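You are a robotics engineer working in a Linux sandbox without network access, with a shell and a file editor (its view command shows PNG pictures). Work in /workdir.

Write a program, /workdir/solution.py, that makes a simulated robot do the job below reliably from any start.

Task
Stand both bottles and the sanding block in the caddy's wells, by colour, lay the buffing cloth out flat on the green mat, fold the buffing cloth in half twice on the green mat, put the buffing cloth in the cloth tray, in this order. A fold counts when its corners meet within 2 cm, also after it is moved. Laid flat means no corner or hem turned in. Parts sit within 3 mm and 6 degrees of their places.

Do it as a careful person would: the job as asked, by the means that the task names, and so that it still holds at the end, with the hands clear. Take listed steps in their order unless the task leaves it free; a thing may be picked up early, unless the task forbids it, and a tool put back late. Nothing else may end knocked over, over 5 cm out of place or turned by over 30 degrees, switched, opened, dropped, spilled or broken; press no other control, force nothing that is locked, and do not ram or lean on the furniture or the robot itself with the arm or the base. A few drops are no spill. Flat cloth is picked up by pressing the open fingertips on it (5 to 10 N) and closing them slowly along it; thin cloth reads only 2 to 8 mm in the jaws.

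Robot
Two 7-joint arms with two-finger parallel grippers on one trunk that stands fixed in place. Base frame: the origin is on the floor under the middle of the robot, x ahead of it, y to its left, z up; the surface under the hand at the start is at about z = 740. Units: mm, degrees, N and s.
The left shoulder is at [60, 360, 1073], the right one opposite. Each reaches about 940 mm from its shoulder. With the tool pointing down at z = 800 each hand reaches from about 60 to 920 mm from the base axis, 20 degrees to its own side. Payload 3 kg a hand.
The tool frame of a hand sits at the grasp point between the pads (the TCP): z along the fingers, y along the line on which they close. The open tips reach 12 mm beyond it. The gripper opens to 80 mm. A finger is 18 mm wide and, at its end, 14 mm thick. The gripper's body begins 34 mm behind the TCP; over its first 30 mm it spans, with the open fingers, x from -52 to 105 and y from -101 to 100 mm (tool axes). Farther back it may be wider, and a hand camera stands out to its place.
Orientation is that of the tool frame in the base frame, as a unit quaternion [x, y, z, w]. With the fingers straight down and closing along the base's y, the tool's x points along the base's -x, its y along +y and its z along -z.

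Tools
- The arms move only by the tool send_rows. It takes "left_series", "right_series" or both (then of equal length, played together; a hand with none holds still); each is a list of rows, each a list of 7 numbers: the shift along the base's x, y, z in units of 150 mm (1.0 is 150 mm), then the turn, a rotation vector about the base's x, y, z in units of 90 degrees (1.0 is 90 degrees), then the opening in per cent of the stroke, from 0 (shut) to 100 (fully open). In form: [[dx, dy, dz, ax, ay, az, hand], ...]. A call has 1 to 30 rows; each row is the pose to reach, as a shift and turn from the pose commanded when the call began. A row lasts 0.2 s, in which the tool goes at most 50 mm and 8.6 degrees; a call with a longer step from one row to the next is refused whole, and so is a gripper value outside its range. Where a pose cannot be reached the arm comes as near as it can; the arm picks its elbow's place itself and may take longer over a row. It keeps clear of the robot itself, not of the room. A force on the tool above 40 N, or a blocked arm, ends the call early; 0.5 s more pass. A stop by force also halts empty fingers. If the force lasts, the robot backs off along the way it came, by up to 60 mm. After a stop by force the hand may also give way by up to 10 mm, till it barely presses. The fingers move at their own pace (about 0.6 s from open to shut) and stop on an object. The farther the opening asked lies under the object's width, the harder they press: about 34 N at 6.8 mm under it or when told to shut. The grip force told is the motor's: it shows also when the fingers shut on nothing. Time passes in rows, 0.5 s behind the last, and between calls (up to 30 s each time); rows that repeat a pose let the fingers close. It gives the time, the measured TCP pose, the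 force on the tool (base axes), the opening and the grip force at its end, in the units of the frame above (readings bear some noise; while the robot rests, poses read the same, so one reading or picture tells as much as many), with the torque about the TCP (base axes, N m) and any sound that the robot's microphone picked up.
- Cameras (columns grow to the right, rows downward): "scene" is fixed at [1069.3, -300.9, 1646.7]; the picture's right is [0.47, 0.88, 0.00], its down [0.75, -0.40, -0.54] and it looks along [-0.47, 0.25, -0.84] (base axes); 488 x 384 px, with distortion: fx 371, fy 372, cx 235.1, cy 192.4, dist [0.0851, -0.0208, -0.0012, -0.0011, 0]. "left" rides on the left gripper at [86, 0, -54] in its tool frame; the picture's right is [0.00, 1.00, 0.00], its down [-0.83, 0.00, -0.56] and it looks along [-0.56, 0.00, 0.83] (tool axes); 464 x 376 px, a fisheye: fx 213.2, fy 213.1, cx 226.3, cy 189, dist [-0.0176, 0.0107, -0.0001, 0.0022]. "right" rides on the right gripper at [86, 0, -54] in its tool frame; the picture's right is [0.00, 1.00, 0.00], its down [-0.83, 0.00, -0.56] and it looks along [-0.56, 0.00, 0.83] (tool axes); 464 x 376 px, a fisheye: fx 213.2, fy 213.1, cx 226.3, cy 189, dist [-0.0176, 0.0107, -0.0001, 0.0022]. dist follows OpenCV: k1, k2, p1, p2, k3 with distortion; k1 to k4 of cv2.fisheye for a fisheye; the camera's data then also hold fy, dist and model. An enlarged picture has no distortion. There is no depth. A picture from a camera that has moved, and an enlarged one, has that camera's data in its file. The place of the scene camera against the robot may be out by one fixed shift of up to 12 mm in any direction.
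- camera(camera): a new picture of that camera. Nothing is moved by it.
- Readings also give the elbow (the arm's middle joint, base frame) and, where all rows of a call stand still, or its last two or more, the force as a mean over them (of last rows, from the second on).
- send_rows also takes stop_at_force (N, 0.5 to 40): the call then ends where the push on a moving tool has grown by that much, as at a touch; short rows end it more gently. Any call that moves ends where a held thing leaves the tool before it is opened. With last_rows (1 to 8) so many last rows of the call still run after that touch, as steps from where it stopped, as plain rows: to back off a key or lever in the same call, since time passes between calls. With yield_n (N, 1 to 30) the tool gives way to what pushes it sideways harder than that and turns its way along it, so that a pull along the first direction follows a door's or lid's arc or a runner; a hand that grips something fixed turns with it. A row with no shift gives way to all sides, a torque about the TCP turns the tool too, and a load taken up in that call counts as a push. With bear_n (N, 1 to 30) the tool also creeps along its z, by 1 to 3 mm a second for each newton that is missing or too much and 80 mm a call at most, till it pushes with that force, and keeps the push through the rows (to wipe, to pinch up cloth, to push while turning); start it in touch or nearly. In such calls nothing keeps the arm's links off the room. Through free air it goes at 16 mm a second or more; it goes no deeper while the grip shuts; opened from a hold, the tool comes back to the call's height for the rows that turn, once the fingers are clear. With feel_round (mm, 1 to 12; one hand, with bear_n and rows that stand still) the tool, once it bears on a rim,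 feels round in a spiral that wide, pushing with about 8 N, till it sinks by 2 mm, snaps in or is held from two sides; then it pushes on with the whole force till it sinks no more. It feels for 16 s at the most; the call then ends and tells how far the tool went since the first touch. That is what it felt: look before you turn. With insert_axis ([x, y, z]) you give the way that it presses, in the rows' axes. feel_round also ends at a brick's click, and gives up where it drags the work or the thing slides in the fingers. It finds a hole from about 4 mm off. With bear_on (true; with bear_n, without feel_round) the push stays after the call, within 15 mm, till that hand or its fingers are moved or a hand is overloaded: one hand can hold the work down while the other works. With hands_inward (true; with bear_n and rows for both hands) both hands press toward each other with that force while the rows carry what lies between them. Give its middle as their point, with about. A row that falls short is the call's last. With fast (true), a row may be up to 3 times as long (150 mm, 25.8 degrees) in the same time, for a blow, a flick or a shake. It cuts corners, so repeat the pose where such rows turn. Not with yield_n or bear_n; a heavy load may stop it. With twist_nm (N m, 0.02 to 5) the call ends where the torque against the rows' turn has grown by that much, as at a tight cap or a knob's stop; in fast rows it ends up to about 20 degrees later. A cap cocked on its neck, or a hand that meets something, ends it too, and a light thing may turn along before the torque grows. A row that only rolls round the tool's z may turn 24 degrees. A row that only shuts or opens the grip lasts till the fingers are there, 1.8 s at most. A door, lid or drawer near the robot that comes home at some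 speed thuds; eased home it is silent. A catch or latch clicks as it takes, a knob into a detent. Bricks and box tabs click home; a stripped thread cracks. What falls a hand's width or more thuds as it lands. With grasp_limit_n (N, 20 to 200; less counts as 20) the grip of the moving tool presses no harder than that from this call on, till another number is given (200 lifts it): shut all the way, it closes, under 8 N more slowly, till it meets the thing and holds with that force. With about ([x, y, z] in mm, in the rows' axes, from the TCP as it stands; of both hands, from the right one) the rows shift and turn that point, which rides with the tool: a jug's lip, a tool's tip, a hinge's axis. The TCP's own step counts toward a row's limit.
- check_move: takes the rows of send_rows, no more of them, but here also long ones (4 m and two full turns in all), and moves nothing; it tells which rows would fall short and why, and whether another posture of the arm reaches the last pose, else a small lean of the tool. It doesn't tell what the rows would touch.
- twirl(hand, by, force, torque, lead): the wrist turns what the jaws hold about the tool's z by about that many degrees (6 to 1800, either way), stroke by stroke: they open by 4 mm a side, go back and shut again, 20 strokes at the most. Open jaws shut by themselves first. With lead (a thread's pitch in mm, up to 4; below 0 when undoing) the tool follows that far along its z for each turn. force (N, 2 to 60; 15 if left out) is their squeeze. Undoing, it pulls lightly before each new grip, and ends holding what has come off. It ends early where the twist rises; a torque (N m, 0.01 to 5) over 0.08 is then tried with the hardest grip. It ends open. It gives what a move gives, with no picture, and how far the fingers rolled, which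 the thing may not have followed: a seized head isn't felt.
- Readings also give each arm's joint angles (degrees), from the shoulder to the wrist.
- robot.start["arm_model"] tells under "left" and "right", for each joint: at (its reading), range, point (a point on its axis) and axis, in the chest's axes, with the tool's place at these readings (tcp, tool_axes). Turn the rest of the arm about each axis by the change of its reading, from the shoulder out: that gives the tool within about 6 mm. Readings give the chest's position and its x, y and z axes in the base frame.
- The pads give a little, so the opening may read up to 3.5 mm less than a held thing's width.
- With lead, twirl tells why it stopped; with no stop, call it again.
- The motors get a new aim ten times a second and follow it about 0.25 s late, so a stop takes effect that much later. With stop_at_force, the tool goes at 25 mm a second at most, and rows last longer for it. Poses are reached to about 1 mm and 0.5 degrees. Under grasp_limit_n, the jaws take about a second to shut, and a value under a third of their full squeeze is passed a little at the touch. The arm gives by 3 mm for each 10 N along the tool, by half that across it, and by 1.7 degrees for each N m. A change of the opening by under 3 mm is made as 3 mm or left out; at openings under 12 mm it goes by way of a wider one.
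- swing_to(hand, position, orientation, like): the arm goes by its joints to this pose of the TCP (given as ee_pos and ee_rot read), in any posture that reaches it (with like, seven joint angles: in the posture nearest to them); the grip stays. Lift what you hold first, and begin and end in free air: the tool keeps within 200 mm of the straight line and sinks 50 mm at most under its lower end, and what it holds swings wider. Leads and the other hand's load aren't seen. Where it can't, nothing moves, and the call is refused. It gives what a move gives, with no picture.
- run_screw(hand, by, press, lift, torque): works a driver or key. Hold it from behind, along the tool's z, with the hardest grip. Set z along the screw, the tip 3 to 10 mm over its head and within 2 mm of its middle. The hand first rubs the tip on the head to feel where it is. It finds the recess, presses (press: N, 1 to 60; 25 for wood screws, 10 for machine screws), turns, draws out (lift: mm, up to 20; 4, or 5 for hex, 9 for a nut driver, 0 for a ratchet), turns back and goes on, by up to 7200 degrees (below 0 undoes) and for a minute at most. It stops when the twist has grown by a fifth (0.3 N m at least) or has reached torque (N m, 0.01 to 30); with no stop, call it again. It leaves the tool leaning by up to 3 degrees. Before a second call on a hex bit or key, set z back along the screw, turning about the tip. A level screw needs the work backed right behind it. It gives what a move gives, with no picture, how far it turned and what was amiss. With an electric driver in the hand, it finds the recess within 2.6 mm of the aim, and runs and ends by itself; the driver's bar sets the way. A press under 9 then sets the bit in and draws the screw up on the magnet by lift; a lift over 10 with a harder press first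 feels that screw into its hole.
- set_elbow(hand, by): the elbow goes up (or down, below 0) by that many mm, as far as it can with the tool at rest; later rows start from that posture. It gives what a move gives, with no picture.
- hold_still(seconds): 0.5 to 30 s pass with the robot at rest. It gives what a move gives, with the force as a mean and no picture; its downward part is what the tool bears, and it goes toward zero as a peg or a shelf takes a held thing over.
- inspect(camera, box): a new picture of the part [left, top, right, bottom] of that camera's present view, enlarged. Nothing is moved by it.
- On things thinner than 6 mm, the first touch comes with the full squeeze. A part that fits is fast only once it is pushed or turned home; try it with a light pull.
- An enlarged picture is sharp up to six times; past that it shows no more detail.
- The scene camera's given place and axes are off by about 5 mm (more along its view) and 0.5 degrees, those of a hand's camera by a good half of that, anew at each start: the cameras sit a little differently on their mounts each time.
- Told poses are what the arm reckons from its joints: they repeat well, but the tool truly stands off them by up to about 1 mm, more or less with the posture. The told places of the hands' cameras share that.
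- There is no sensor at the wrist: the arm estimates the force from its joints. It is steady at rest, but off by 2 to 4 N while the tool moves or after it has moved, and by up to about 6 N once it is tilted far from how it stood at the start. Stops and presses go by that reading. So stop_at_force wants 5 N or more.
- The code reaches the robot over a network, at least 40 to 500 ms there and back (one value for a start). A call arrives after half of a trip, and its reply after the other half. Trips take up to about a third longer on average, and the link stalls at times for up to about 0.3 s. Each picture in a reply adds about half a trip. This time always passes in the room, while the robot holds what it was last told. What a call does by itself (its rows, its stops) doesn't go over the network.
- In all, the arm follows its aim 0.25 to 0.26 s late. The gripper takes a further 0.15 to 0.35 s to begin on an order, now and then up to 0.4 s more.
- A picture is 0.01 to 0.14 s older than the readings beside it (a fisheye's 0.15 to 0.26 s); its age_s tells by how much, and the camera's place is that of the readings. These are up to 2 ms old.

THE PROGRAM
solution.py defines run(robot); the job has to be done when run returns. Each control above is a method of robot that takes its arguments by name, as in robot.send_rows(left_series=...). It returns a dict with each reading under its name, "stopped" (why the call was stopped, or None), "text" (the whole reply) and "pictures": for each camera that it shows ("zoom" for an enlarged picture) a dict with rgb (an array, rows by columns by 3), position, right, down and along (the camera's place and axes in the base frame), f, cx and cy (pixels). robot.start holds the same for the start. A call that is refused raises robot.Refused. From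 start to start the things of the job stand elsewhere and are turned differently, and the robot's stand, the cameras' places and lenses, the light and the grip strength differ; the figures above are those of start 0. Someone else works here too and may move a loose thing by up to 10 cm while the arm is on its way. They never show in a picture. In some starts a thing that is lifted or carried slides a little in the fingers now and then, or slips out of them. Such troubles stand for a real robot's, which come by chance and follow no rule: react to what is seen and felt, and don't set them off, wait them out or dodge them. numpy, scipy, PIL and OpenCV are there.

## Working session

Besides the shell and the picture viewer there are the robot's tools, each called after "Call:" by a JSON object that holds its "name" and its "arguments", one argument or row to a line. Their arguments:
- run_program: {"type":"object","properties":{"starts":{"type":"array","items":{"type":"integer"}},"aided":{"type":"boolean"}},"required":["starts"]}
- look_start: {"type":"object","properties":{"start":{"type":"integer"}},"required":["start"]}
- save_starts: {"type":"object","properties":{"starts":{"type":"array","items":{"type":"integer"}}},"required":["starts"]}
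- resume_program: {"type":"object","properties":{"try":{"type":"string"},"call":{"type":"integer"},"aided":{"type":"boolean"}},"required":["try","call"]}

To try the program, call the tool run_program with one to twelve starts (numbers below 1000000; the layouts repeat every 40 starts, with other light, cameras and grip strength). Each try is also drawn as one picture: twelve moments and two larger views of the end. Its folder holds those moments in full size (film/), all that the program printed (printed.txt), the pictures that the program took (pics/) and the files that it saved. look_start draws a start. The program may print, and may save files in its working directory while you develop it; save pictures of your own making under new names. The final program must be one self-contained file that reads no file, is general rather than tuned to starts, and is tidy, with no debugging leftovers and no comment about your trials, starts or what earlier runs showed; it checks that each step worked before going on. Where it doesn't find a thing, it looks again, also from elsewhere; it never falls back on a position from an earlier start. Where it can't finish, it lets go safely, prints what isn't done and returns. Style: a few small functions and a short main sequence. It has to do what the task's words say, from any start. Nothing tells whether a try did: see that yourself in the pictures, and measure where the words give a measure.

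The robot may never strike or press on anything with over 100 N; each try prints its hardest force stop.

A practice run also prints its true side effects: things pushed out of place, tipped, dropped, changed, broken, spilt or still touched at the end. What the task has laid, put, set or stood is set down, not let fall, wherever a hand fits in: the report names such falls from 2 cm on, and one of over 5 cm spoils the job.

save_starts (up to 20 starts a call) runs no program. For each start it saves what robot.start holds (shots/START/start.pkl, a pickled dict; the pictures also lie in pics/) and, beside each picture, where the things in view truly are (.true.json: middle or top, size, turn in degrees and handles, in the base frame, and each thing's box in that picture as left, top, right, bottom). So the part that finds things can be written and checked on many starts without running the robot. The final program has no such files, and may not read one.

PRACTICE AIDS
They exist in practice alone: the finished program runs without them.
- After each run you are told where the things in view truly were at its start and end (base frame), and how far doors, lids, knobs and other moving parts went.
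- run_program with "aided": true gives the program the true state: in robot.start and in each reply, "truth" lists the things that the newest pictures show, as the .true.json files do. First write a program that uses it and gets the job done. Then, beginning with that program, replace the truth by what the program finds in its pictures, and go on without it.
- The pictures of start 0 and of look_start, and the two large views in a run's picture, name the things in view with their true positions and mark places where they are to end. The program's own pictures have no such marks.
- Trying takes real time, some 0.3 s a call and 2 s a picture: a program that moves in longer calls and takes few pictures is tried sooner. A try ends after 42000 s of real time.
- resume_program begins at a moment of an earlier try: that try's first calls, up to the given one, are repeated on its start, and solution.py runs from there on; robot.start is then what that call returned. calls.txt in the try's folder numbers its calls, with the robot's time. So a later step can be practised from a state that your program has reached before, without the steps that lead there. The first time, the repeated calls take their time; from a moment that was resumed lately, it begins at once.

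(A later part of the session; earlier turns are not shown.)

View /workdir/dev/m1.png

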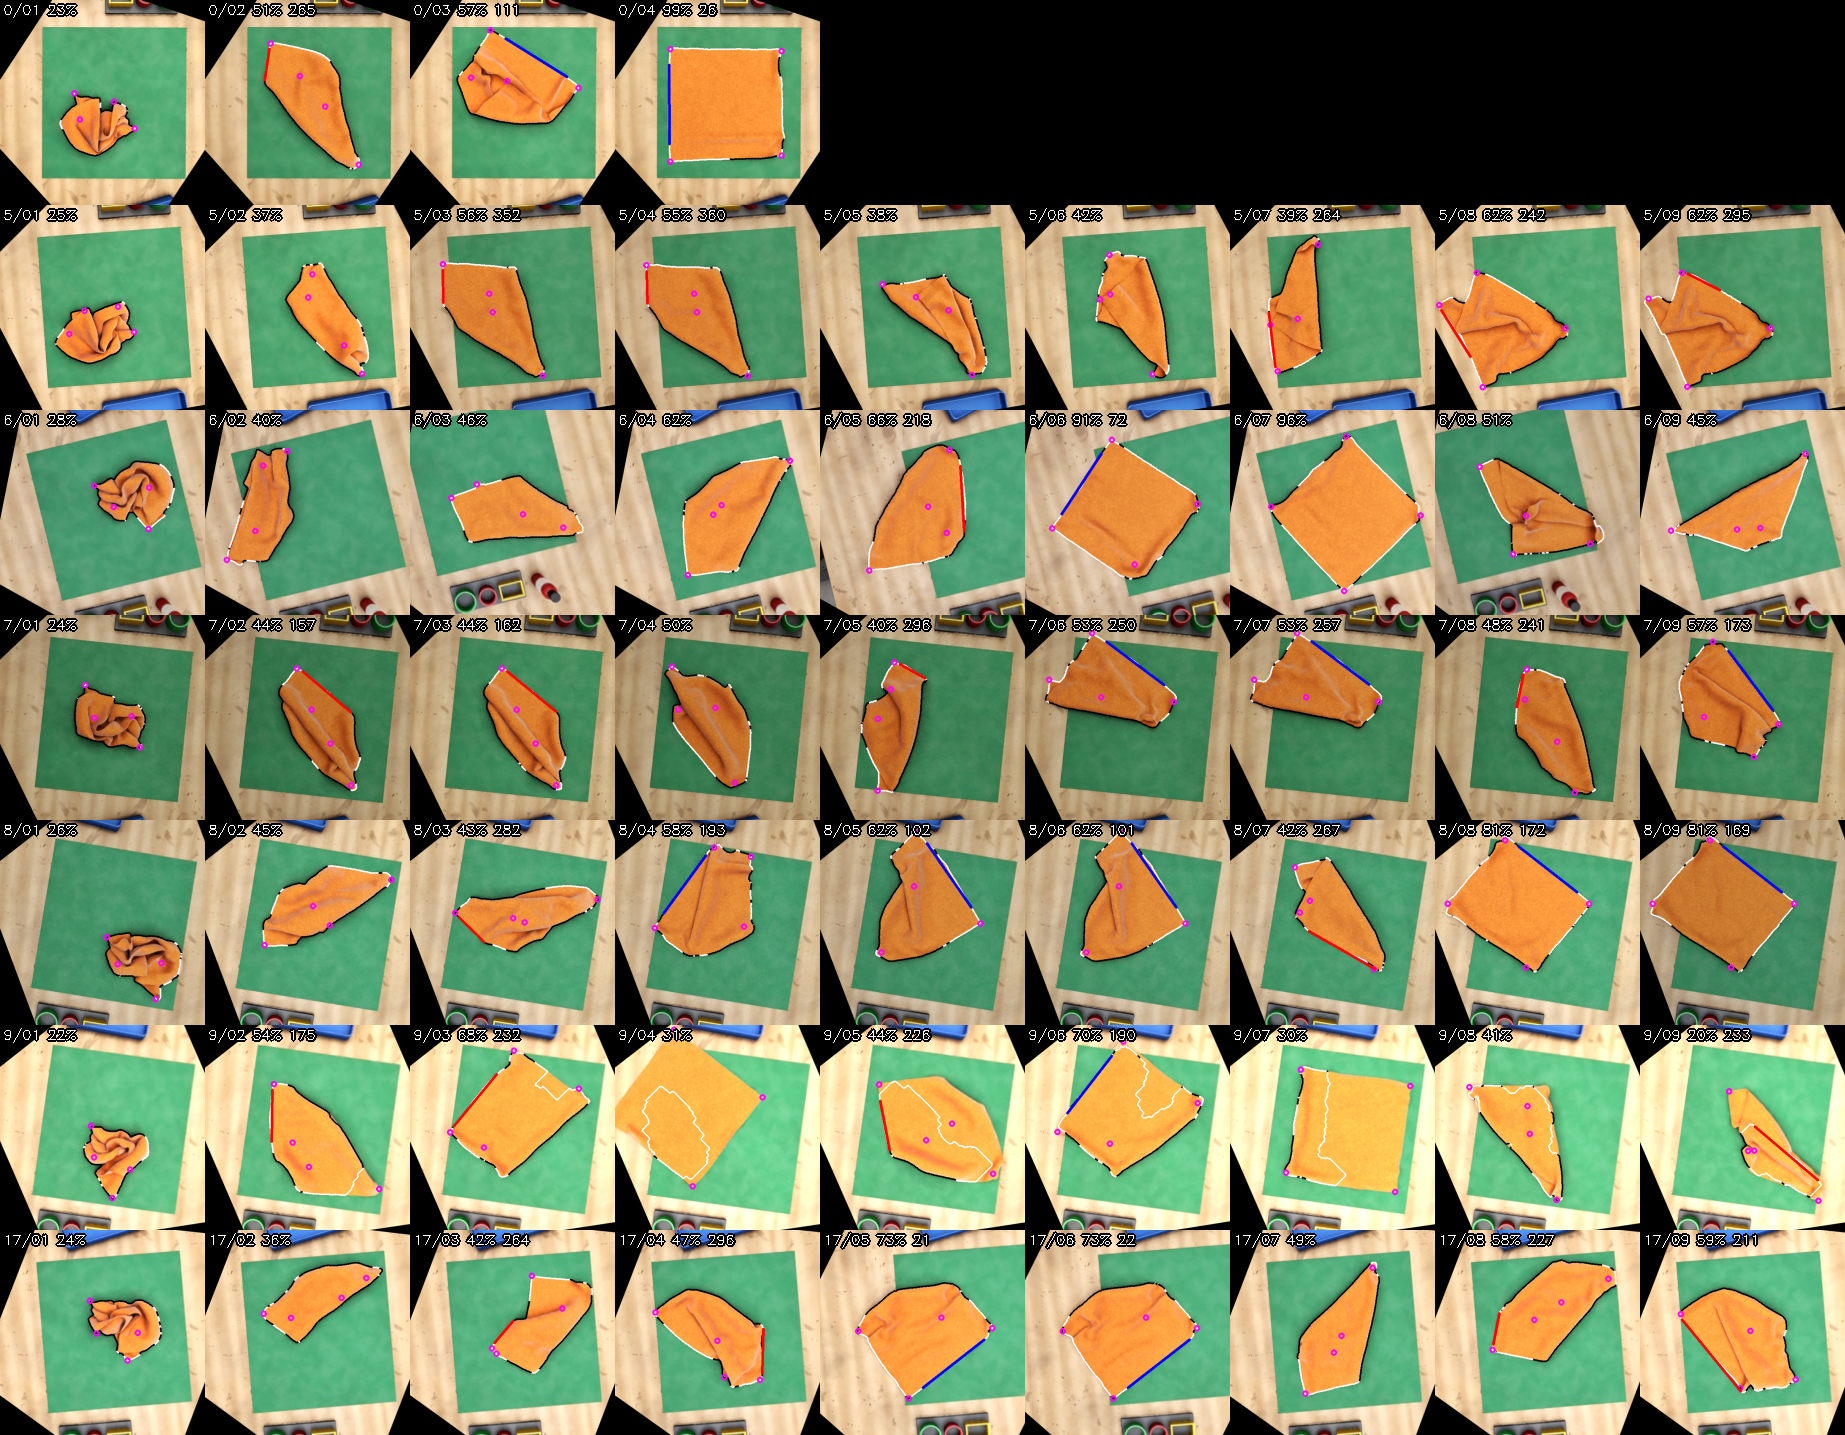

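```bash
cd /workdir && wc -l src/*.py dev/q.py dev/dbg.py && cat src/a_core.py src/b_see.py
```

```text
  288 src/a_core.py
  186 src/b_see.py
  212 src/c1_partsee.py
  204 src/c2_parts.py
  152 src/d_clothsee.py
  134 src/e_hold.py
  173 src/f_spread.py
  186 src/g_fold.py
   30 dev/q.py
   71 dev/dbg.py
 1636 total
import itertools
from functools import partial

import cv2
import numpy as np
from scipy import ndimage, optimize
from scipy.spatial.transform import Rotation as Rot

HANDS = ('left', 'right')
SIDE = {'left': 1, 'right': -1}
OTHER = {'left': 'right', 'right': 'left'}
SHOULDER = {h: np.array([60.0, 360.0 * SIDE[h], 1073.0]) for h in HANDS}
UPPER_ARM, FOREARM = 327.0, 393.0
ARM_SPAN = 703.0        # shoulder to wrist, a little short of the stretched arm
TIP = 12.0              # fingertips beyond the TCP
BENCH = 740.0
MAT, MAT_SIZE = 742.0, (380.0, 400.0)
CLOTH = 296.0           # side of the square cloth
HALF = CLOTH / 2
TRAY_SIZE, TRAY_FLOOR, TRAY_RIM = 210.0, 744.0, 765.0
CLEAR = 1190.0          # TCP height above everything on the bench
LENS = np.array([86.0, 0.0, -54.0])     # hand camera in the tool frame
BODY = np.array([[(-36, -101, -110), (36, 101, -34)],       # boxes round the gripper, its camera and the wrist
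                 [(-52, -32, -110), (105, 32, -34)], [(-60, -60, -280), (60, 60, -110)]])


class Failed(Exception):
    """A step could not be done."""


# ---------------------------------------------------------------- geometry

def first(entry):
    return entry[0]


def norm(v):
    return float(np.linalg.norm(v))


def unit(v):
    return np.asarray(v, float) / (norm(v) + 1e-9)


def wrap(angle, period=360):
    return (angle + period / 2) % period - period / 2


def heading(v):
    return float(np.degrees(np.arctan2(v[1], v[0])))


def way(angle):
    return np.array([np.cos(np.radians(angle)), np.sin(np.radians(angle))])


def left_of(v):
    return np.array([-v[1], v[0]])


class Rect:
    """A rectangle on the bench; its axis u points away from the robot, v to the left."""

    def __init__(self, centre, angle, size):
        quarter = round(angle / 90)
        self.centre, self.angle = np.asarray(centre[:2], float), angle - 90 * quarter
        self.size = np.array(size[::-1] if quarter % 2 else size, float)
        self.axes = np.array([way(self.angle), way(self.angle + 90)])

    def at(self, u, v):
        return self.centre + np.array([u, v]) @ self.axes

    def local(self, xy):
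        return (np.asarray(xy) - self.centre) @ self.axes.T

    def inset(self, xy):
        """How far inside the border points lie."""
        return (self.size / 2 - np.abs(self.local(xy))).min(-1)


def pose(xy, z, yaw=0.0, lean=(0, 0), gap=80.0):
    """A hand's pose: place, turn about the vertical, the way the fingers lean (degrees), opening."""
    return np.array([xy[0], xy[1], z, yaw, lean[0], lean[1], gap], float)


def changed(q, xy=None, z=None, yaw=None, lean=None, gap=None):
    q = q.copy()
    for where, value in ((slice(0, 2), xy), (2, z), (3, yaw), (slice(4, 6), lean), (6, gap)):
        if value is not None:
            q[where] = value
    return q


def tool_rot(q):
    return (Rot.from_rotvec([q[5], -q[4], 0], degrees=True) * Rot.from_euler('z', q[3], degrees=True)
            * Rot.from_quat([0, 1, 0, 0]))


def finger_way(q):
    tilt = np.radians(np.hypot(q[4], q[5]))
    return np.array([*unit(q[4:6]) * np.sin(tilt), -np.cos(tilt)])


def outward(hand, xy):
    return unit(np.asarray(xy[:2]) - SHOULDER[hand][:2])


def nearer_hand(xy):
    return 'left' if xy[1] > 0 else 'right'


def stretch(hand, q):
    """Distance from the shoulder to the wrist that a pose needs."""
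    axis = finger_way(q)
    v = q[:3] - 207 * axis - SHOULDER[hand]
    along = v @ axis
    return float(np.hypot(along, norm(v - along * axis) - 88))


def wrist_bend(hand, q):
    """Angle between the forearm and the fingers; near zero the wrist would have to spin round."""
    lean = q[4:6] @ outward(hand, q)
    wrist = [norm(q[:2] - SHOULDER[hand][:2]), q[2] - SHOULDER[hand][2]] + 207 * way(90 + lean) - 88 * way(lean)
    cosine = (norm(wrist) ** 2 + FOREARM ** 2 - UPPER_ARM ** 2) / (2 * norm(wrist) * FOREARM)
    return 78 + heading(wrist) - np.degrees(np.arccos(min(cosine, 1))) - lean


def body_height(q):
    """How high the lowest point of the hand, fingers apart, is over the bench."""
    return q[2] - BENCH + (BODY * tool_rot(q).as_matrix()[2]).min(1).sum(1).min()


def leaned_out(hand, q, span=ARM_SPAN):
    """The pose with the fingers leaning outward as far as the arm's length calls for, and lifted if it has to be."""
    best = q
    for extra in range(1, 60):
        if stretch(hand, best) <= span:
            break
        trial = changed(q, lean=q[4:6] + extra * outward(hand, q))
        if stretch(hand, trial) > stretch(hand, best):
            break
        best = trial
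    return q if best is q else changed(best, z=q[2] + max(0, 8 - body_height(best)))


def easy_yaw(hand, xy):
    """The yaw at which the last joint is in the middle of its range."""
    return heading(outward(hand, xy)) - 45 * SIDE[hand]


def yaw_for(hand, xy, yaw, period=360):
    return easy_yaw(hand, xy) + wrap(yaw - easy_yaw(hand, xy), period)


def clearance(q, points):
    """How near the hand comes to any of the points and, fingers apart, to the bench."""
    local = (points - q[:3]) @ tool_rot(q).as_matrix()
    local[:, 1] = np.abs(local[:, 1])
    pad = q[6] / 2
    boxes = np.array([[(-9, pad, -12), (9, pad + 15, TIP)], [(-12, pad, -34), (12, pad + 28, -12)], *BODY])
    outside = np.maximum(boxes[:, None, 0] - local, local - boxes[:, None, 1])
    return float(min(body_height(q), (np.linalg.norm(np.maximum(outside, 0), axis=2) + np.minimum(outside.max(2), 0)).min()))


def awkwardness(hand, q, obstacles):
    """A cost that is small for a roomy pose in easy reach, and over 100 for one that cannot be taken."""
    room, far = clearance(q, obstacles), stretch(hand, q)
    twist = abs(q[3] - easy_yaw(hand, q))
    return (max(0, 20 - room) + 30 * max(0, 6 - room) + 0.2 * max(0, far - ARM_SPAN + 25) + 10 * max(0, far - ARM_SPAN)
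            + 0.02 * twist + 4 * max(0, twist - 140) + 2 * max(0, 18 - wrist_bend(hand, q)))


# ---------------------------------------------------------------- the arms

def row(position, rotation, q):
    """The row that takes a hand from a position and rotation to a pose."""
    return [*((q[:3] - position) / 150).tolist(), *((tool_rot(q) * rotation.inv()).as_rotvec(degrees=True) / 90).tolist(),
            float(np.clip(q[6] / 0.8, 0, 100))]


class Rig:
    """Moves the hands through absolute poses and keeps the newest readings."""

    def __init__(self, robot):
        self.robot = robot
        self.read = robot.start
        self.mount = {h: np.zeros(6) for h in HANDS}
        self.obstacles = np.zeros((1, 3))
        self.aim = {h: self.measured(h, min(self.opening(h), 80.0)) for h in HANDS}

    def pos(self, hand):
        return np.array(self.read[hand + '_ee_pos'], float)

    def rot(self, hand):
        return Rot.from_quat(self.read[hand + '_ee_rot'])

    def opening(self, hand):
        return float(self.read[hand + '_opening'])

    def measured(self, hand, gap):
        p, axis = self.pos(hand), self.rot(hand).apply([0, 0, 1])
        q = pose(p, p[2], 0, unit(axis[:2]) * np.degrees(np.arccos(np.clip(-axis[2], -1, 1))), gap)
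        roll = (tool_rot(q).inv() * self.rot(hand)).as_rotvec(degrees=True)[2]
        return changed(q, yaw=yaw_for(hand, p, -roll))

    def trace(self, ways, step, span):
        """Poses, one a row, along straight lines through each hand's waypoints."""
        now = {h: self.measured(h, self.aim[h][6]) for h in ways}
        rows = {h: [] for h in ways}
        for i in range(max(len(w) for w in ways.values())):
            goal = {h: w[min(i, len(w) - 1)] for h, w in ways.items()}
            part = np.linspace(0, 1, 41)
            fine = {h: np.array([leaned_out(h, now[h] + (goal[h] - now[h]) * t, span) if t else now[h] for t in part])
                    for h in ways}
            cost = np.full(40, 1e-4)
            for path in fine.values():
                d = np.diff(path, axis=0)
                turn = np.hypot(d[:, 3], np.hypot(d[:, 4], d[:, 5])) + 0.3 * np.hypot(d[:, 4], d[:, 5])
                cost = np.maximum(cost, np.maximum(np.linalg.norm(d[:, :3], axis=1) / step, turn / 7.8))
            run = np.r_[0, np.cumsum(cost)]
            marks = np.linspace(0, run[-1], int(np.ceil(run[-1])) + 1)[1:]
            for h, path in fine.items():
                rows[h] += list(np.array([np.interp(marks, run, column) for column in path.T]).T)
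                now[h] = path[-1]
        return rows

    def move(self, ways, step=45.0, hold=0, exact=False, **options):
        """ways: {hand: [pose, ...]}. Unless exact, far hands lean outward. Returns why it was stopped, or None."""
        rows = {h: r + [r[-1]] * hold for h, r in self.trace(ways, step, np.inf if exact else ARM_SPAN).items()}
        for h in ways:
            least = min(1, clearance(self.measured(h, self.aim[h][6]), self.obstacles) - 1)
            if min(clearance(q, self.obstacles) for q in rows[h]) < least:
                log('  NO ROOM', h, min(rows[h], key=lambda q: clearance(q, self.obstacles)).round().tolist())
                return 'no room'
        base = {h: (self.pos(h), self.rot(h)) for h in ways}
        self.aim.update({h: w[-1].copy() for h, w in ways.items()})
        for begin in range(0, len(next(iter(rows.values()))), 30):
            series = {}
            for h in ways:
                part, (p, r) = rows[h][begin:begin + 30], base[h]
                series[h + '_series'] = [row(p, r, q) for q in part]
                base[h] = (part[-1][:3], tool_rot(part[-1]))
            self.read = self.robot.send_rows(**series, **options)
            if self.read['stopped'] or any(norm(self.pos(h) - base[h][0]) > 9 for h in ways):
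                return self.read['stopped'] or 'out of reach'
        return None

    def rise(self, hand, z):
        return self.move({hand: [changed(self.measured(hand, self.aim[hand][6]), z=z)]}, step=25, exact=True)

    def settle(self, hand, elbow=0):
        """In free air, swings an arm that is wound up or short of its aim into a plain posture,
        with the elbow this far inward."""
        joints, q = self.read[hand + '_joint angles'], leaned_out(hand, self.aim[hand])
        if abs(joints[2] + elbow) > 18 or abs(joints[4]) > 80 or norm(self.pos(hand) - q[:3]) > 9:
            out = heading(outward(hand, q))
            plain = [elbow - SIDE[hand] * out, joints[1], -elbow, joints[3], 0, 70, float(SIDE[hand] * (q[3] - out))]
            t = self.read['t']  # DBG
            try:
                self.read = self.robot.swing_to(hand=hand, position=q[:3].tolist(),
                                                orientation=tool_rot(q).as_quat().tolist(), like=plain)
            except self.robot.Refused:
                self.aim[hand] = self.measured(hand, q[6])
            log('settle', hand, joints, '->', self.read[hand + '_joint angles'], round(self.read['t'] - t, 1), self.read['stopped'])

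    def grip(self, hands, gaps, **options):
        """Takes the fingers through these openings, a row each, with the hands at rest."""
        rows = [[0, 0, 0, 0, 0, 0, float(g / 0.8)] for g in gaps]
        self.read = self.robot.send_rows(**{h + '_series': rows for h in hands}, **options)
        for h in hands:
            self.aim[h][6] = gaps[-1]
        return self.read['stopped']


def parked(hand):
    return pose((440, 420 * SIDE[hand]), CLEAR)


def park(rig, hands=HANDS):
    rig.move({h: [changed(rig.aim[h], z=max(rig.aim[h][2], 950)), parked(h)] for h in hands})
    for hand in hands:
        rig.settle(hand)


def make_way(rig, hand):
    """Parks the other hand, unless it is parked."""
    if norm(rig.aim[OTHER[hand]][:3] - parked(OTHER[hand])[:3]) > 1:
        park(rig, [OTHER[hand]])


# ---------------------------------------------------------------- cameras

def project(cam, points):
    d = np.atleast_2d(np.asarray(points, float)) - cam['position']
    x, y, z = d @ cam['right'], d @ cam['down'], d @ cam['along']
    k = cam.get('dist')
    if k is not None and cam.get('model') == 'fisheye':
        r = np.hypot(x, y) + 1e-9
        t = np.arctan2(r, z)
        scale = t * np.polyval([k[3], k[2], k[1], k[0], 1], t * t) / r
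        a, b = x * scale, y * scale
    else:
        a, b = x / np.maximum(z, 1), y / np.maximum(z, 1)
        if k is not None:
            r2 = np.minimum(a * a + b * b, 2.0)
            scale = np.polyval([k[4], k[1], k[0], 1], r2)
            a, b = (a * scale + 2 * k[2] * a * b + k[3] * (r2 + 2 * a * a),
                    b * scale + k[2] * (r2 + 2 * b * b) + 2 * k[3] * a * b)
    return np.stack([cam['f'] * a + cam['cx'], cam.get('fy', cam['f']) * b + cam['cy']], 1)


def turned(cam, turn, position):
    return dict(cam, position=position, **{a: turn.apply(np.array(cam[a])) for a in ('right', 'down', 'along')})


def remounted(cam, mount):
    """A hand's camera shifted (mm) and turned (degrees) in the tool's axes."""
    shift, turn = cam['tool'].apply(np.reshape(mount, (2, 3)))
    return turned(cam, Rot.from_rotvec(turn, degrees=True), cam['position'] + shift)


def picture(rig, hand, points=None):
    """A picture of a hand's camera; with points, an enlarged one of the part that holds them."""
    if points is None:
        cam = rig.robot.camera(camera=hand)['pictures'][hand]
    else:
        start = rig.robot.start
        whole = turned(start['pictures'][hand], rig.rot(hand) * Rot.from_quat(start[hand + '_ee_rot']).inv(),
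                       rig.pos(hand) + rig.rot(hand).apply(LENS))
        size, uv = np.array(whole['rgb'].shape[1::-1]), project(whole, points)
        low, high = np.clip(uv.min(0), 0, size - 24), np.clip(uv.max(0) + 1, 24, size)
        box = [int(v) for v in (*low, *np.maximum(high, low + 24))]
        cam = rig.robot.inspect(camera=hand, box=box)['pictures']['zoom']
    return remounted(dict(cam, tool=rig.rot(hand)), rig.mount[hand])


def view_pose(target, distance, yaw, lean=(0, 0)):
    """A pose that has the target in the part of the hand camera's picture that the fingers leave free."""
    q = pose((0, 0), 0, yaw, lean)
    sight = np.array([-np.sin(np.radians(18)), 0, np.cos(np.radians(18))])
    q[:3] = np.asarray(target) - tool_rot(q).apply(LENS + distance * sight)
    return q


def hsv(rgb):
    """Hue in degrees, saturation and value from 0 to 1."""
    return cv2.split(cv2.cvtColor(rgb.astype(np.float32) / 255, cv2.COLOR_RGB2HSV))


class Plan:
    """A picture laid onto a level plane: a square map round a point."""

    def __init__(self, cam, centre, half, z, grain=1.0):
        self.cam, self.grain, self.origin = cam, grain, np.asarray(centre[:2], float) - half
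        steps = np.arange(0, 2 * half, grain)
        self.x, self.y = np.meshgrid(self.origin[0] + steps, self.origin[1] + steps)
        self.points = np.stack([self.x.ravel(), self.y.ravel(), np.full(self.x.size, z)], 1)
        uv = project(cam, self.points).astype(np.float32).reshape(*self.x.shape, 2)
        height, width = cam['rgb'].shape[:2]
        self.seen = (uv[..., 0] >= 0) & (uv[..., 0] <= width - 1) & (uv[..., 1] >= 0) & (uv[..., 1] <= height - 1)
        self.rgb = cv2.remap(cam['rgb'], uv, None, cv2.INTER_LINEAR)

    def place(self, pixels):
        return self.origin + np.asarray(pixels, float).reshape(-1, 2) * self.grain

    def sample(self, image, xy):
        return ndimage.map_coordinates(image, ((np.atleast_2d(xy) - self.origin) / self.grain).T[::-1],
                                       order=1, mode='nearest')


# ---------------------------------------------------------------- finding rigid things

def box_body(length, width, low, high):
    return np.array([[a * length / 2, b * width / 2, z] for a in (-1, 1) for b in (-1, 1) for z in (low, high)])


def round_body(diameter, low, high):
    return np.array([[*way(a) * diameter / 2, z] for a in range(0, 360, 10) for z in (low, high)])


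def put(body, place):
    """A body's points at a place: x, y, z and the turn about the vertical."""
    c, s = way(place[3])
    return body @ np.array([[c, s, 0], [-s, c, 0], [0, 0, 1]]) + place[:3]


def colour_mask(rgb, colour):
    hue, sat, val = hsv(cv2.GaussianBlur(rgb, (0, 0), 0.6))
    if colour == 'dark':
        return (val < 0.16) | ((val < 0.68) & (sat < np.maximum(0.2, 0.75 - 1.2 * val)))
    if colour == 'yellow':      # pale in the light, a deep brown in the shade
        return (hue > np.minimum(16 + 28 * val, 33)) & (hue < 70) & (sat > np.clip(1.5 - hue / 50, 0.35, 0.72)) & (val > 0.1)
    middle, spread, least = {'green': (135, 45, 0.25), 'blue': (215, 25, 0.3), 'red': (354, 17, 0.45)}[colour]
    return (np.abs(wrap(hue - middle)) < spread) & (sat > least) & (val > 0.08)


def find_edges(cam, mask, body, place, reach, count=64):
    """Follows a convex body's silhouette and finds the border of its colour within reach (mm) of it.
    Returns the body's points, and for each the line in the picture that it should fall on, scaled to mm."""
    uv = project(cam, put(body, place))
    hull = cv2.convexHull(uv.astype(np.float32), returnPoints=False)[:, 0]
    hull = np.r_[hull, hull[0]]
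    sides = np.diff(uv[hull], axis=0)
    run = np.r_[0, np.cumsum(np.linalg.norm(sides, axis=1))]
    marks = (np.arange(count) + 0.5) * run[-1] / count
    own = np.stack([np.interp(marks, run, c) for c in body[hull].T], 1)
    normal = sides[np.searchsorted(run, marks) - 1][:, ::-1] * [1, -1]
    normal /= np.linalg.norm(normal, axis=1, keepdims=True)
    scale = norm(put(body, place).mean(0) - cam['position']) / cam['f']
    steps = np.arange(-reach / scale - 2, reach / scale + 2, 0.5)
    between = steps[:-1] + 0.25
    start = project(cam, put(own, place))
    lines = (start[:, None] + steps[:, None] * normal[:, None]).astype(np.float32)
    inside = cv2.remap(mask.astype(np.float32), lines, None, cv2.INTER_LINEAR, borderMode=cv2.BORDER_REPLICATE) > 0.5
    border = inside[:, :-1] & ~inside[:, 1:] & (np.abs(between) <= reach / scale)
    nearest = between[np.where(border, np.abs(between), np.inf).argmin(1)]
    shades = cv2.remap(cam['rgb'].astype(np.float32), lines, None, cv2.INTER_LINEAR)
    weight = ((np.diff(shades, axis=1) ** 2).sum(2) + 1e-6) * (np.abs(between - nearest[:, None]) <= 1.5)
    offset = (normal * start).sum(1) + weight @ between / weight.sum(1)
    found = border.any(1)
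    return own[found], scale * normal[found], scale * offset[found]


def fit(views, place, reaches=(12, 6, 3), with_mount=False):
    """Fits bodies that share one place to pictures, if asked together with the camera's mount.
    views: (camera, mask, body). Returns the place, the share of the silhouettes found there, and the mount."""
    views = [(cam, ndimage.binary_fill_holes(mask), body) for cam, mask, body in views]
    trust = np.array([1e-3, 1e-3, 1e-2, 0.5, 0.5, 0.5, 5, 5, 5])[:9 if with_mount else 3]

    def unpack(x):
        cams = [remounted(cam, x[3:]) if with_mount else cam for cam, _, _ in views]
        return np.asarray(place, float) + [x[0], x[1], 0, x[2]], cams

    def misfit(x):
        at, cams = unpack(x)
        return np.concatenate([(project(cam, put(own, at)) * normal).sum(1) - offset
                               for cam, (own, normal, offset) in zip(cams, edges)])

    x = np.zeros(len(trust))
    for reach in reaches:
        at, cams = unpack(x)
        edges = [find_edges(cam, mask, body, at, reach) for cam, (_, mask, body) in zip(cams, views)]
        x = optimize.least_squares(lambda x: np.r_[trust * x, np.arctan(misfit(x) * 2 / reach) * reach / 2],
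                                   x, max_nfev=20).x
    at, cams = unpack(x)
    tolerance = max(1.5, 1.3 * norm(at[:3] - cams[0]['position']) / cams[0]['f'])
    return at, (np.abs(misfit(x)) < tolerance).sum() / (64 * len(views)), x[3:]


def find_sheet(cams, colour, size, z):
    """A rectangular patch of one colour and about this size, from the camera that is nearest to it."""
    found = []
    for cam in cams:
        plan = Plan(cam, (680, 0), 800, z, 2.5)
        mask = ndimage.binary_opening(colour_mask(plan.rgb, colour), iterations=3)
        for contour in cv2.findContours(mask.astype(np.uint8), cv2.RETR_EXTERNAL, cv2.CHAIN_APPROX_SIMPLE)[0]:
            points = plan.place(contour).astype(np.float32)
            centre, sides, angle = cv2.minAreaRect(points)
            if max(abs(s / size - 1) for s in sides) < 0.14 and cv2.contourArea(points) > 0.6 * size ** 2:
                found.append((norm(centre - cam['position'][:2]), Rect(centre, angle, sides)))
    return min(found, key=lambda f: f[0])[1] if found else None


def survey(rig):
    """Finds the mat and the tray from high above."""
    mat = tray = None
    for x, y in ((520, 330), (610, 240), (450, 390)):
        rig.move({h: [changed(rig.aim[h], z=CLEAR), pose((x, SIDE[h] * y), CLEAR)] for h in HANDS}, hold=1)
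        cams = [picture(rig, h) for h in HANDS]
        mat = mat or find_sheet(cams, 'green', 380, MAT)
        tray = tray or find_sheet(cams, 'blue', TRAY_SIZE, TRAY_RIM - 6)
        if mat and tray:
            return mat, tray
    raise Failed('the tray was not found' if mat else 'the mat was not found')
```

```bash
cd /workdir && cat src/d_clothsee.py src/e_hold.py
```

```text
# ---------------------------------------------------------------- seeing the cloth

def cloth_mask(plan, mat):
    """The largest orange patch of a map; on the mat, all that is not green belongs to it."""
    hue, sat, val = hsv(cv2.GaussianBlur(plan.rgb, (0, 0), 0.7))
    orange = np.where((hue > 8) & (hue < 40) & (val > 0.08) & plan.seen, sat - 0.015 * (hue - 30), 0)
    labels, count = ndimage.label(ndimage.binary_opening(orange > 0.62, iterations=2))
    if not count:
        return labels > 0
    core = labels == 1 + np.argmax(np.bincount(labels.ravel())[1:])
    inset = mat.inset(plan.points[:, :2]).reshape(hue.shape)
    green = ndimage.binary_opening((hue > 90) & (hue < 190) & (sat > 0.25) & (inset > -12))
    on_mat = np.zeros(hue.shape, np.uint8)
    if green.any():
        cv2.fillConvexPoly(on_mat, cv2.convexHull(cv2.findNonZero(green.astype(np.uint8))), 1)
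    on_mat = ndimage.binary_erosion(on_mat, iterations=2) | (inset > 10)
    pale = on_mat & ((hue < 70) | (hue > 340)) & (val > 0.12) & (sat > 0.12) & plan.seen
    return ndimage.binary_fill_holes(ndimage.binary_dilation(core, iterations=40, mask=pale | (orange > 0.56)))


def outline_of(plan, mask):
    """The mask's border, anticlockwise, a point every millimetre."""
    found = cv2.findContours(mask.astype(np.uint8), cv2.RETR_EXTERNAL, cv2.CHAIN_APPROX_NONE)[0]
    points = ndimage.gaussian_filter1d(plan.place(max(found, key=len)), 1.5, axis=0, mode='wrap')
    if cv2.contourArea(points.astype(np.float32), True) < 0:
        points = points[::-1]
    points = np.vstack([points, points[:1]])
    run = np.r_[0, np.cumsum(np.linalg.norm(np.diff(points, axis=0), axis=1))]
    return np.stack([np.interp(np.arange(0, run[-1]), run, c) for c in points.T], 1)


def fit_line(points):
    middle = points.mean(0)
    direction = np.linalg.svd(points - middle, full_matrices=False)[2][0]
    return middle, direction * np.sign(direction @ (points[-1] - points[0]))


def straight_run(points, slack=3.5):
    """How many of the points, from the first on, lie along one line."""
    count = 25
    while count + 5 < len(points):
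        middle, direction = fit_line(points[6:count + 5])
        if np.abs((points[6:count + 5] - middle) @ left_of(direction)).max() > slack + count / 100:
            break
        count += 5
    return count


class Corner:
    """A convex point of the outline, with the two edges that leave it."""

    def __init__(self, view, index, sharpness):
        ring = np.roll(view.outline, -index, axis=0)
        self.tip, self.sharpness = ring[0], sharpness
        self.sides = (ring, np.roll(ring[::-1], 1, axis=0))
        self.lengths = [straight_run(side[:340]) for side in self.sides]
        self.ways = [fit_line(side[6:min(n, 70)])[1] for side, n in zip(self.sides, self.lengths)]
        self.angle = (heading(self.ways[1]) - heading(self.ways[0])) % 360
        self.inward = unit(self.ways[0] + self.ways[1])
        self.lights = [np.roll(view.light, -index)[::sign] for sign in (1, -1)]
        self.light = [light[8:max(n - 15, 25)].mean() for light, n in zip(self.lights, self.lengths)]
        self.doubt = min(60, 2 * max(0, abs(self.angle - 90) - 6, sharpness - 105) + 600 * max(0, 0.92 - min(self.light)))


class ClothView:
    """The cloth as seen from above."""

    def __init__(self, plan, mat):
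        self.plan, self.mask = plan, cloth_mask(plan, mat)
        self.area = self.mask.sum() * plan.grain ** 2
        if self.area < 3000:
            raise Failed('the cloth is not in view')
        self.centre = np.array([plan.x[self.mask].mean(), plan.y[self.mask].mean()])
        self.outline = outline_of(plan, self.mask)
        self.whole = ndimage.binary_erosion(plan.seen, iterations=8)[self.mask].all()
        ahead, behind = (np.roll(self.outline, n, axis=0) - self.outline for n in (-14, 14))
        chord = ahead - behind
        self.normal = chord[:, ::-1] * [1, -1] / np.linalg.norm(chord, axis=1, keepdims=True)
        value = cv2.GaussianBlur(plan.rgb.max(2).astype(np.float32), (0, 0), 1.5)
        near, far = (plan.sample(value, self.outline + d * self.normal) for d in (6, 22))
        self.light = np.clip(near / np.maximum(far, 1), 0, 1.02)
        angle = np.degrees(np.arctan2(behind[:, 1], behind[:, 0]) - np.arctan2(ahead[:, 1], ahead[:, 0])) % 360
        sharp = (angle == ndimage.minimum_filter1d(angle, 25, mode='wrap')) & (angle < 145)
        self.corners = [Corner(self, i, angle[i]) for i in np.flatnonzero(sharp)]


class Quad:
    """Four straight sides fitted to an outline; the corners run anticlockwise from the near right one."""

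    def __init__(self, outline):
        box = Rect(*np.array(cv2.minAreaRect(outline.astype(np.float32)), object)[[0, 2, 1]])
        corners = np.array([box.at(*(box.size / 2 * s)) for s in ((-1, -1), (1, -1), (1, 1), (-1, 1))])
        normals, offsets = [], []
        for a, b in zip(corners, np.roll(corners, -1, axis=0)):
            along, across = (outline - (a + b) / 2) @ unit(b - a), (outline - a) @ left_of(unit(b - a))
            near = outline[(np.abs(along) < 0.36 * norm(b - a)) & (across < 35)]
            point, direction = fit_line(near if len(near) > 0.4 * norm(b - a) else np.array([a, b]))
            normals.append(left_of(direction))
            offsets.append(left_of(direction) @ point)
        self.corners = np.array([np.linalg.lstsq([normals[i - 1], normals[i]], [offsets[i - 1], offsets[i]])[0]
                                 for i in range(4)])
        self.outline, self.centre = outline, self.corners.mean(0)
        self.middles = (self.corners + np.roll(self.corners, -1, axis=0)) / 2
        self.spans = sorted(np.linalg.norm(self.middles[:2] - self.middles[2:], axis=1))
        self.blunt = max(np.linalg.norm(outline - c, axis=1).min() for c in self.corners)
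        self.ragged = max(abs(cv2.pointPolygonTest(self.corners.astype(np.float32), p, True)) for p in outline[::3])
        log('  quad', self.corners.round().astype(int).tolist(), np.round(self.spans), round(self.blunt, 1), round(self.ragged, 1))

    def matches(self, short, long, slack):
        return max(*np.abs(np.subtract(self.spans, (short, long))), self.blunt, self.ragged) < slack


def look_down(rig, hand, xy, half, turn=0, height=1.9):
    """An enlarged picture of the bench round a point, taken from above."""
    out = outward(hand, xy)
    for lean in range(-12, 40, 4):
        q = view_pose([*xy, MAT], max(height * half, 320), heading(out) - SIDE[hand] * turn, (lean + turn / 5) * out)
        if stretch(hand, q) < ARM_SPAN:
            break
    make_way(rig, hand)
    rig.move({hand: [changed(rig.aim[hand], z=max(rig.aim[hand][2], 950)), q]}, hold=1)
    rig.settle(hand)
    return picture(rig, hand, put(box_body(2 * half, 2 * half, 0, 0), [*xy, MAT, q[3]]))


def measure_mat(rig, hand, mat):
    """Views the mat from three sides, which also tells how the camera sits on the hand."""
    cams = [look_down(rig, hand, mat.centre, 260, *view) for view in ((150, 1.7), (75, 1.3), (0, 1.9))]
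    views = [(cam, colour_mask(cam['rgb'], 'green'), box_body(*MAT_SIZE, 0, MAT - BENCH)) for cam in cams]
    place, share, mount = fit(views, [*mat.centre, BENCH, mat.angle], (16, 8, 4, 2), with_mount=True)
    log('mat', hand, place.round(1).tolist(), round(share, 2), mount.round(2).tolist())
    if share < 0.5:
        return mat
    rig.mount[hand] += mount
    return Rect(place, place[3], MAT_SIZE)


def see_cloth(rig, mat, xy, half=235):
    return ClothView(Plan(look_down(rig, nearer_hand(xy), xy, half), xy, half + 40, MAT + 2), mat)


def find_cloth(rig, mat, tray):
    """A view of the whole cloth; it is looked for on the mat first, then round it."""
    for xy in (mat.at(-30, 0), tray.centre, mat.at(-230, 0), 2 * mat.centre - tray.centre, mat.at(150, 0)):
        try:
            view = see_cloth(rig, mat, xy)
            return view if view.whole else see_cloth(rig, mat, view.centre, 270)
        except Failed:
            continue
    raise Failed('the cloth was not found')


# ---------------------------------------------------------------- holding the cloth

FINGER = 13.0           # thickness of a fingertip
SHY = 4.0               # a scoop's outer fingertip lands this far off the edge


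def holds(rig, hands):
    return all(rig.opening(h) > 0.8 for h in hands)


def tipped(q, lean):
    """The pose with the whole hand turned about a level axis."""
    turned_to = Rot.from_rotvec([lean[1], -lean[0], 0], degrees=True) * tool_rot(q)
    axis = turned_to.apply([0, 0, 1])
    q = changed(q, lean=unit(axis[:2]) * np.degrees(np.arccos(np.clip(-axis[2], -1, 1))))
    return changed(q, yaw=q[3] - (tool_rot(q).inv() * turned_to).as_rotvec(degrees=True)[2])


def resting(q, floor):
    """The pose at the height at which the lowest edge of the fingertips is on a floor."""
    return changed(q, z=floor + np.abs(tool_rot(q).as_matrix()[2]) @ [9, q[6] / 2 + FINGER, TIP])


def pair_poses(middle, z, angle, width, lean=(0, 0), gap=0.0):
    """Both hands on a line that runs at this angle from the right one to the left one, cameras outward.
    Hands that are close lean apart."""
    apart = np.clip((220 - width) / 5, 0, 22)
    return {h: tipped(pose(middle + SIDE[h] * width / 2 * way(angle), z, angle - 90 - 90 * SIDE[h],
                           -SIDE[h] * apart * way(angle), gap), lean) for h in HANDS}


def strain(poses, obstacles, exact=False):
    """The awkwardness of one hand's pose or of both, with what it costs to have a wrist near the other arm."""
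    taken = {h: q if exact else leaned_out(h, q) for h, q in poses.items()}
    cost = sum(awkwardness(h, q, obstacles) + 0.3 * norm(q[4:6] - poses[h][4:6]) + q[2] - poses[h][2]
               for h, q in taken.items())
    wrists = {h: (q[:3] - 207 * finger_way(q))[:2] for h, q in taken.items()}
    for hand in HANDS if len(poses) > 1 else ():
        out, between = outward(hand, wrists[hand]), wrists[OTHER[hand]] - wrists[hand]
        aside = -SIDE[hand] * between @ left_of(out)
        cost += 0.004 * max(0, 200 - aside - max(0, between @ out)) ** 2
    return cost


def carry(rig, stations, **how):
    """Takes the holding hands through stations of poses. Tells whether they got there with the cloth."""
    stopped = rig.move({h: [s[h] for s in stations] for h in stations[0]}, **{'step': 30, **how})
    return not stopped and holds(rig, stations[0])


def swing(middle, angle, goal, goal_angle, z, width):
    return [pair_poses(middle + (goal - middle) * t, z, angle + (goal_angle - angle) * t, width)
            for t in np.linspace(0, 1, 2 + int(abs(goal_angle - angle) / 8))]


def touch_down(rig, spots, depth):
    """Sets the open fingertips gently on the mat, or on cloth that is at most this deep."""
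    for h in spots:
        make_way(rig, h)
    if (rig.move({h: [changed(rig.aim[h], z=max(rig.aim[h][2], 950)), changed(q, z=950)] for h, q in spots.items()})
            or rig.move({h: [resting(q, MAT + 70), resting(q, MAT + depth + 14), resting(q, MAT + depth + 4)]
                         for h, q in spots.items()}, step=30, exact=True)):
        return False
    for h, q in spots.items():
        rig.move({h: [resting(q, MAT - 1.5)]}, step=1.4, exact=True, stop_at_force=12)
    for h, q in spots.items():
        rig.grip([h], [q[6]] * 2, bear_n=7)
    log('  pressed', [(round(float(rig.pos(h)[2] - resting(q, MAT)[2]), 1), rig.read[h + '_ft_force'][2], round(float(rig.rot(h).inv().apply(rig.read[h + '_moment'])[0]), 2)) for h, q in spots.items()])
    return True


def shut(rig, hands):
    """Closes the fingers slowly, and eases their press on the mat as they meet. Tells whether they hold the cloth."""
    for _ in range(3):
        gap = min(rig.opening(h) for h in hands)
        if gap < 22 or not rig.grip(hands, np.linspace(gap - 6, 12, int(gap / 7))):
            break
    rig.read = rig.robot.send_rows(**{h + '_series': [[0, 0, up / 150, 0, 0, 0, 0] for up in (1, 2, 2, 2.5, 3, 3)]
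                                      for h in hands}, grasp_limit_n=30)
    if rig.read['stopped']:
        rig.grip(hands, [0])
    for h in hands:
        rig.aim[h] = rig.measured(h, 0)
    log('  shut', [rig.opening(h) for h in hands], 'call', rig.robot.calls)
    return holds(rig, hands)


def pinch(rig, spots, depth):
    """Presses the open fingertips on the cloth and closes them along it, which raises a ridge in its top layer."""
    return touch_down(rig, spots, depth) and shut(rig, spots)


def scooping(q, inward, depth, gap):
    """From the pose in which the fingers end shut: the one at this opening that has the inner fingertip
    on cloth of this depth and the outer one on the mat."""
    slope = depth / (FINGER + max(gap, 20))
    q = tipped(changed(q, xy=q[:2] - gap / 2 * inward, gap=gap), np.degrees(slope) * inward)
    return changed(q, z=MAT + depth - slope * gap / 2 + np.abs(tool_rot(q).as_matrix()[2]) @ [9, 0, TIP])


def scoop(rig, spots, inward, depth, gap):
    """Takes all layers at an edge: the inner fingertip pins them while the outer one gathers them along the mat."""
    paths = {h: [scooping(q, inward, depth, g) for g in np.linspace(gap, 12, int(gap / 5))] for h, q in spots.items()}
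    if not touch_down(rig, {h: path[0] for h, path in paths.items()}, 3):
        return False
    rig.read = rig.robot.send_rows(**{h + '_series': [row(path[0][:3], tool_rot(path[0]), q) for q in path[1:]]
                                      for h, path in paths.items()})
    return shut(rig, spots)


def let_go(rig, hands, gap=30):
    """Opens the fingers and draws them back."""
    gap = max(gap, *(rig.aim[h][6] for h in hands))
    rig.grip(hands, [gap, gap])
    ways = {}
    for h in hands:
        q = rig.measured(h, gap)
        q[:3] -= 40 * finger_way(q)
        ways[h] = [q, changed(q, z=q[2] + 60)]
    rig.move(ways, step=25)


def put_down(rig, mat):
    """Lowers whatever still hangs in a hand onto the mat and lets go."""
    for hand in sorted(HANDS, key=lambda h: (holds(rig, [h]), h == nearer_hand(mat.centre))):
        if rig.aim[hand][6] < 1:
            q = rig.measured(hand, 0)
            if holds(rig, [hand]) and q[2] > MAT + 60 and rig.aim[OTHER[hand]][6] > 1:
                park(rig, [OTHER[hand]])
                q = changed(q, xy=mat.at(*np.clip(mat.local(q[:2]), -80, 40)), lean=(0, 0))
                rig.move({hand: [q, changed(q, z=MAT + 60)]}, step=30)
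            let_go(rig, [hand])
```

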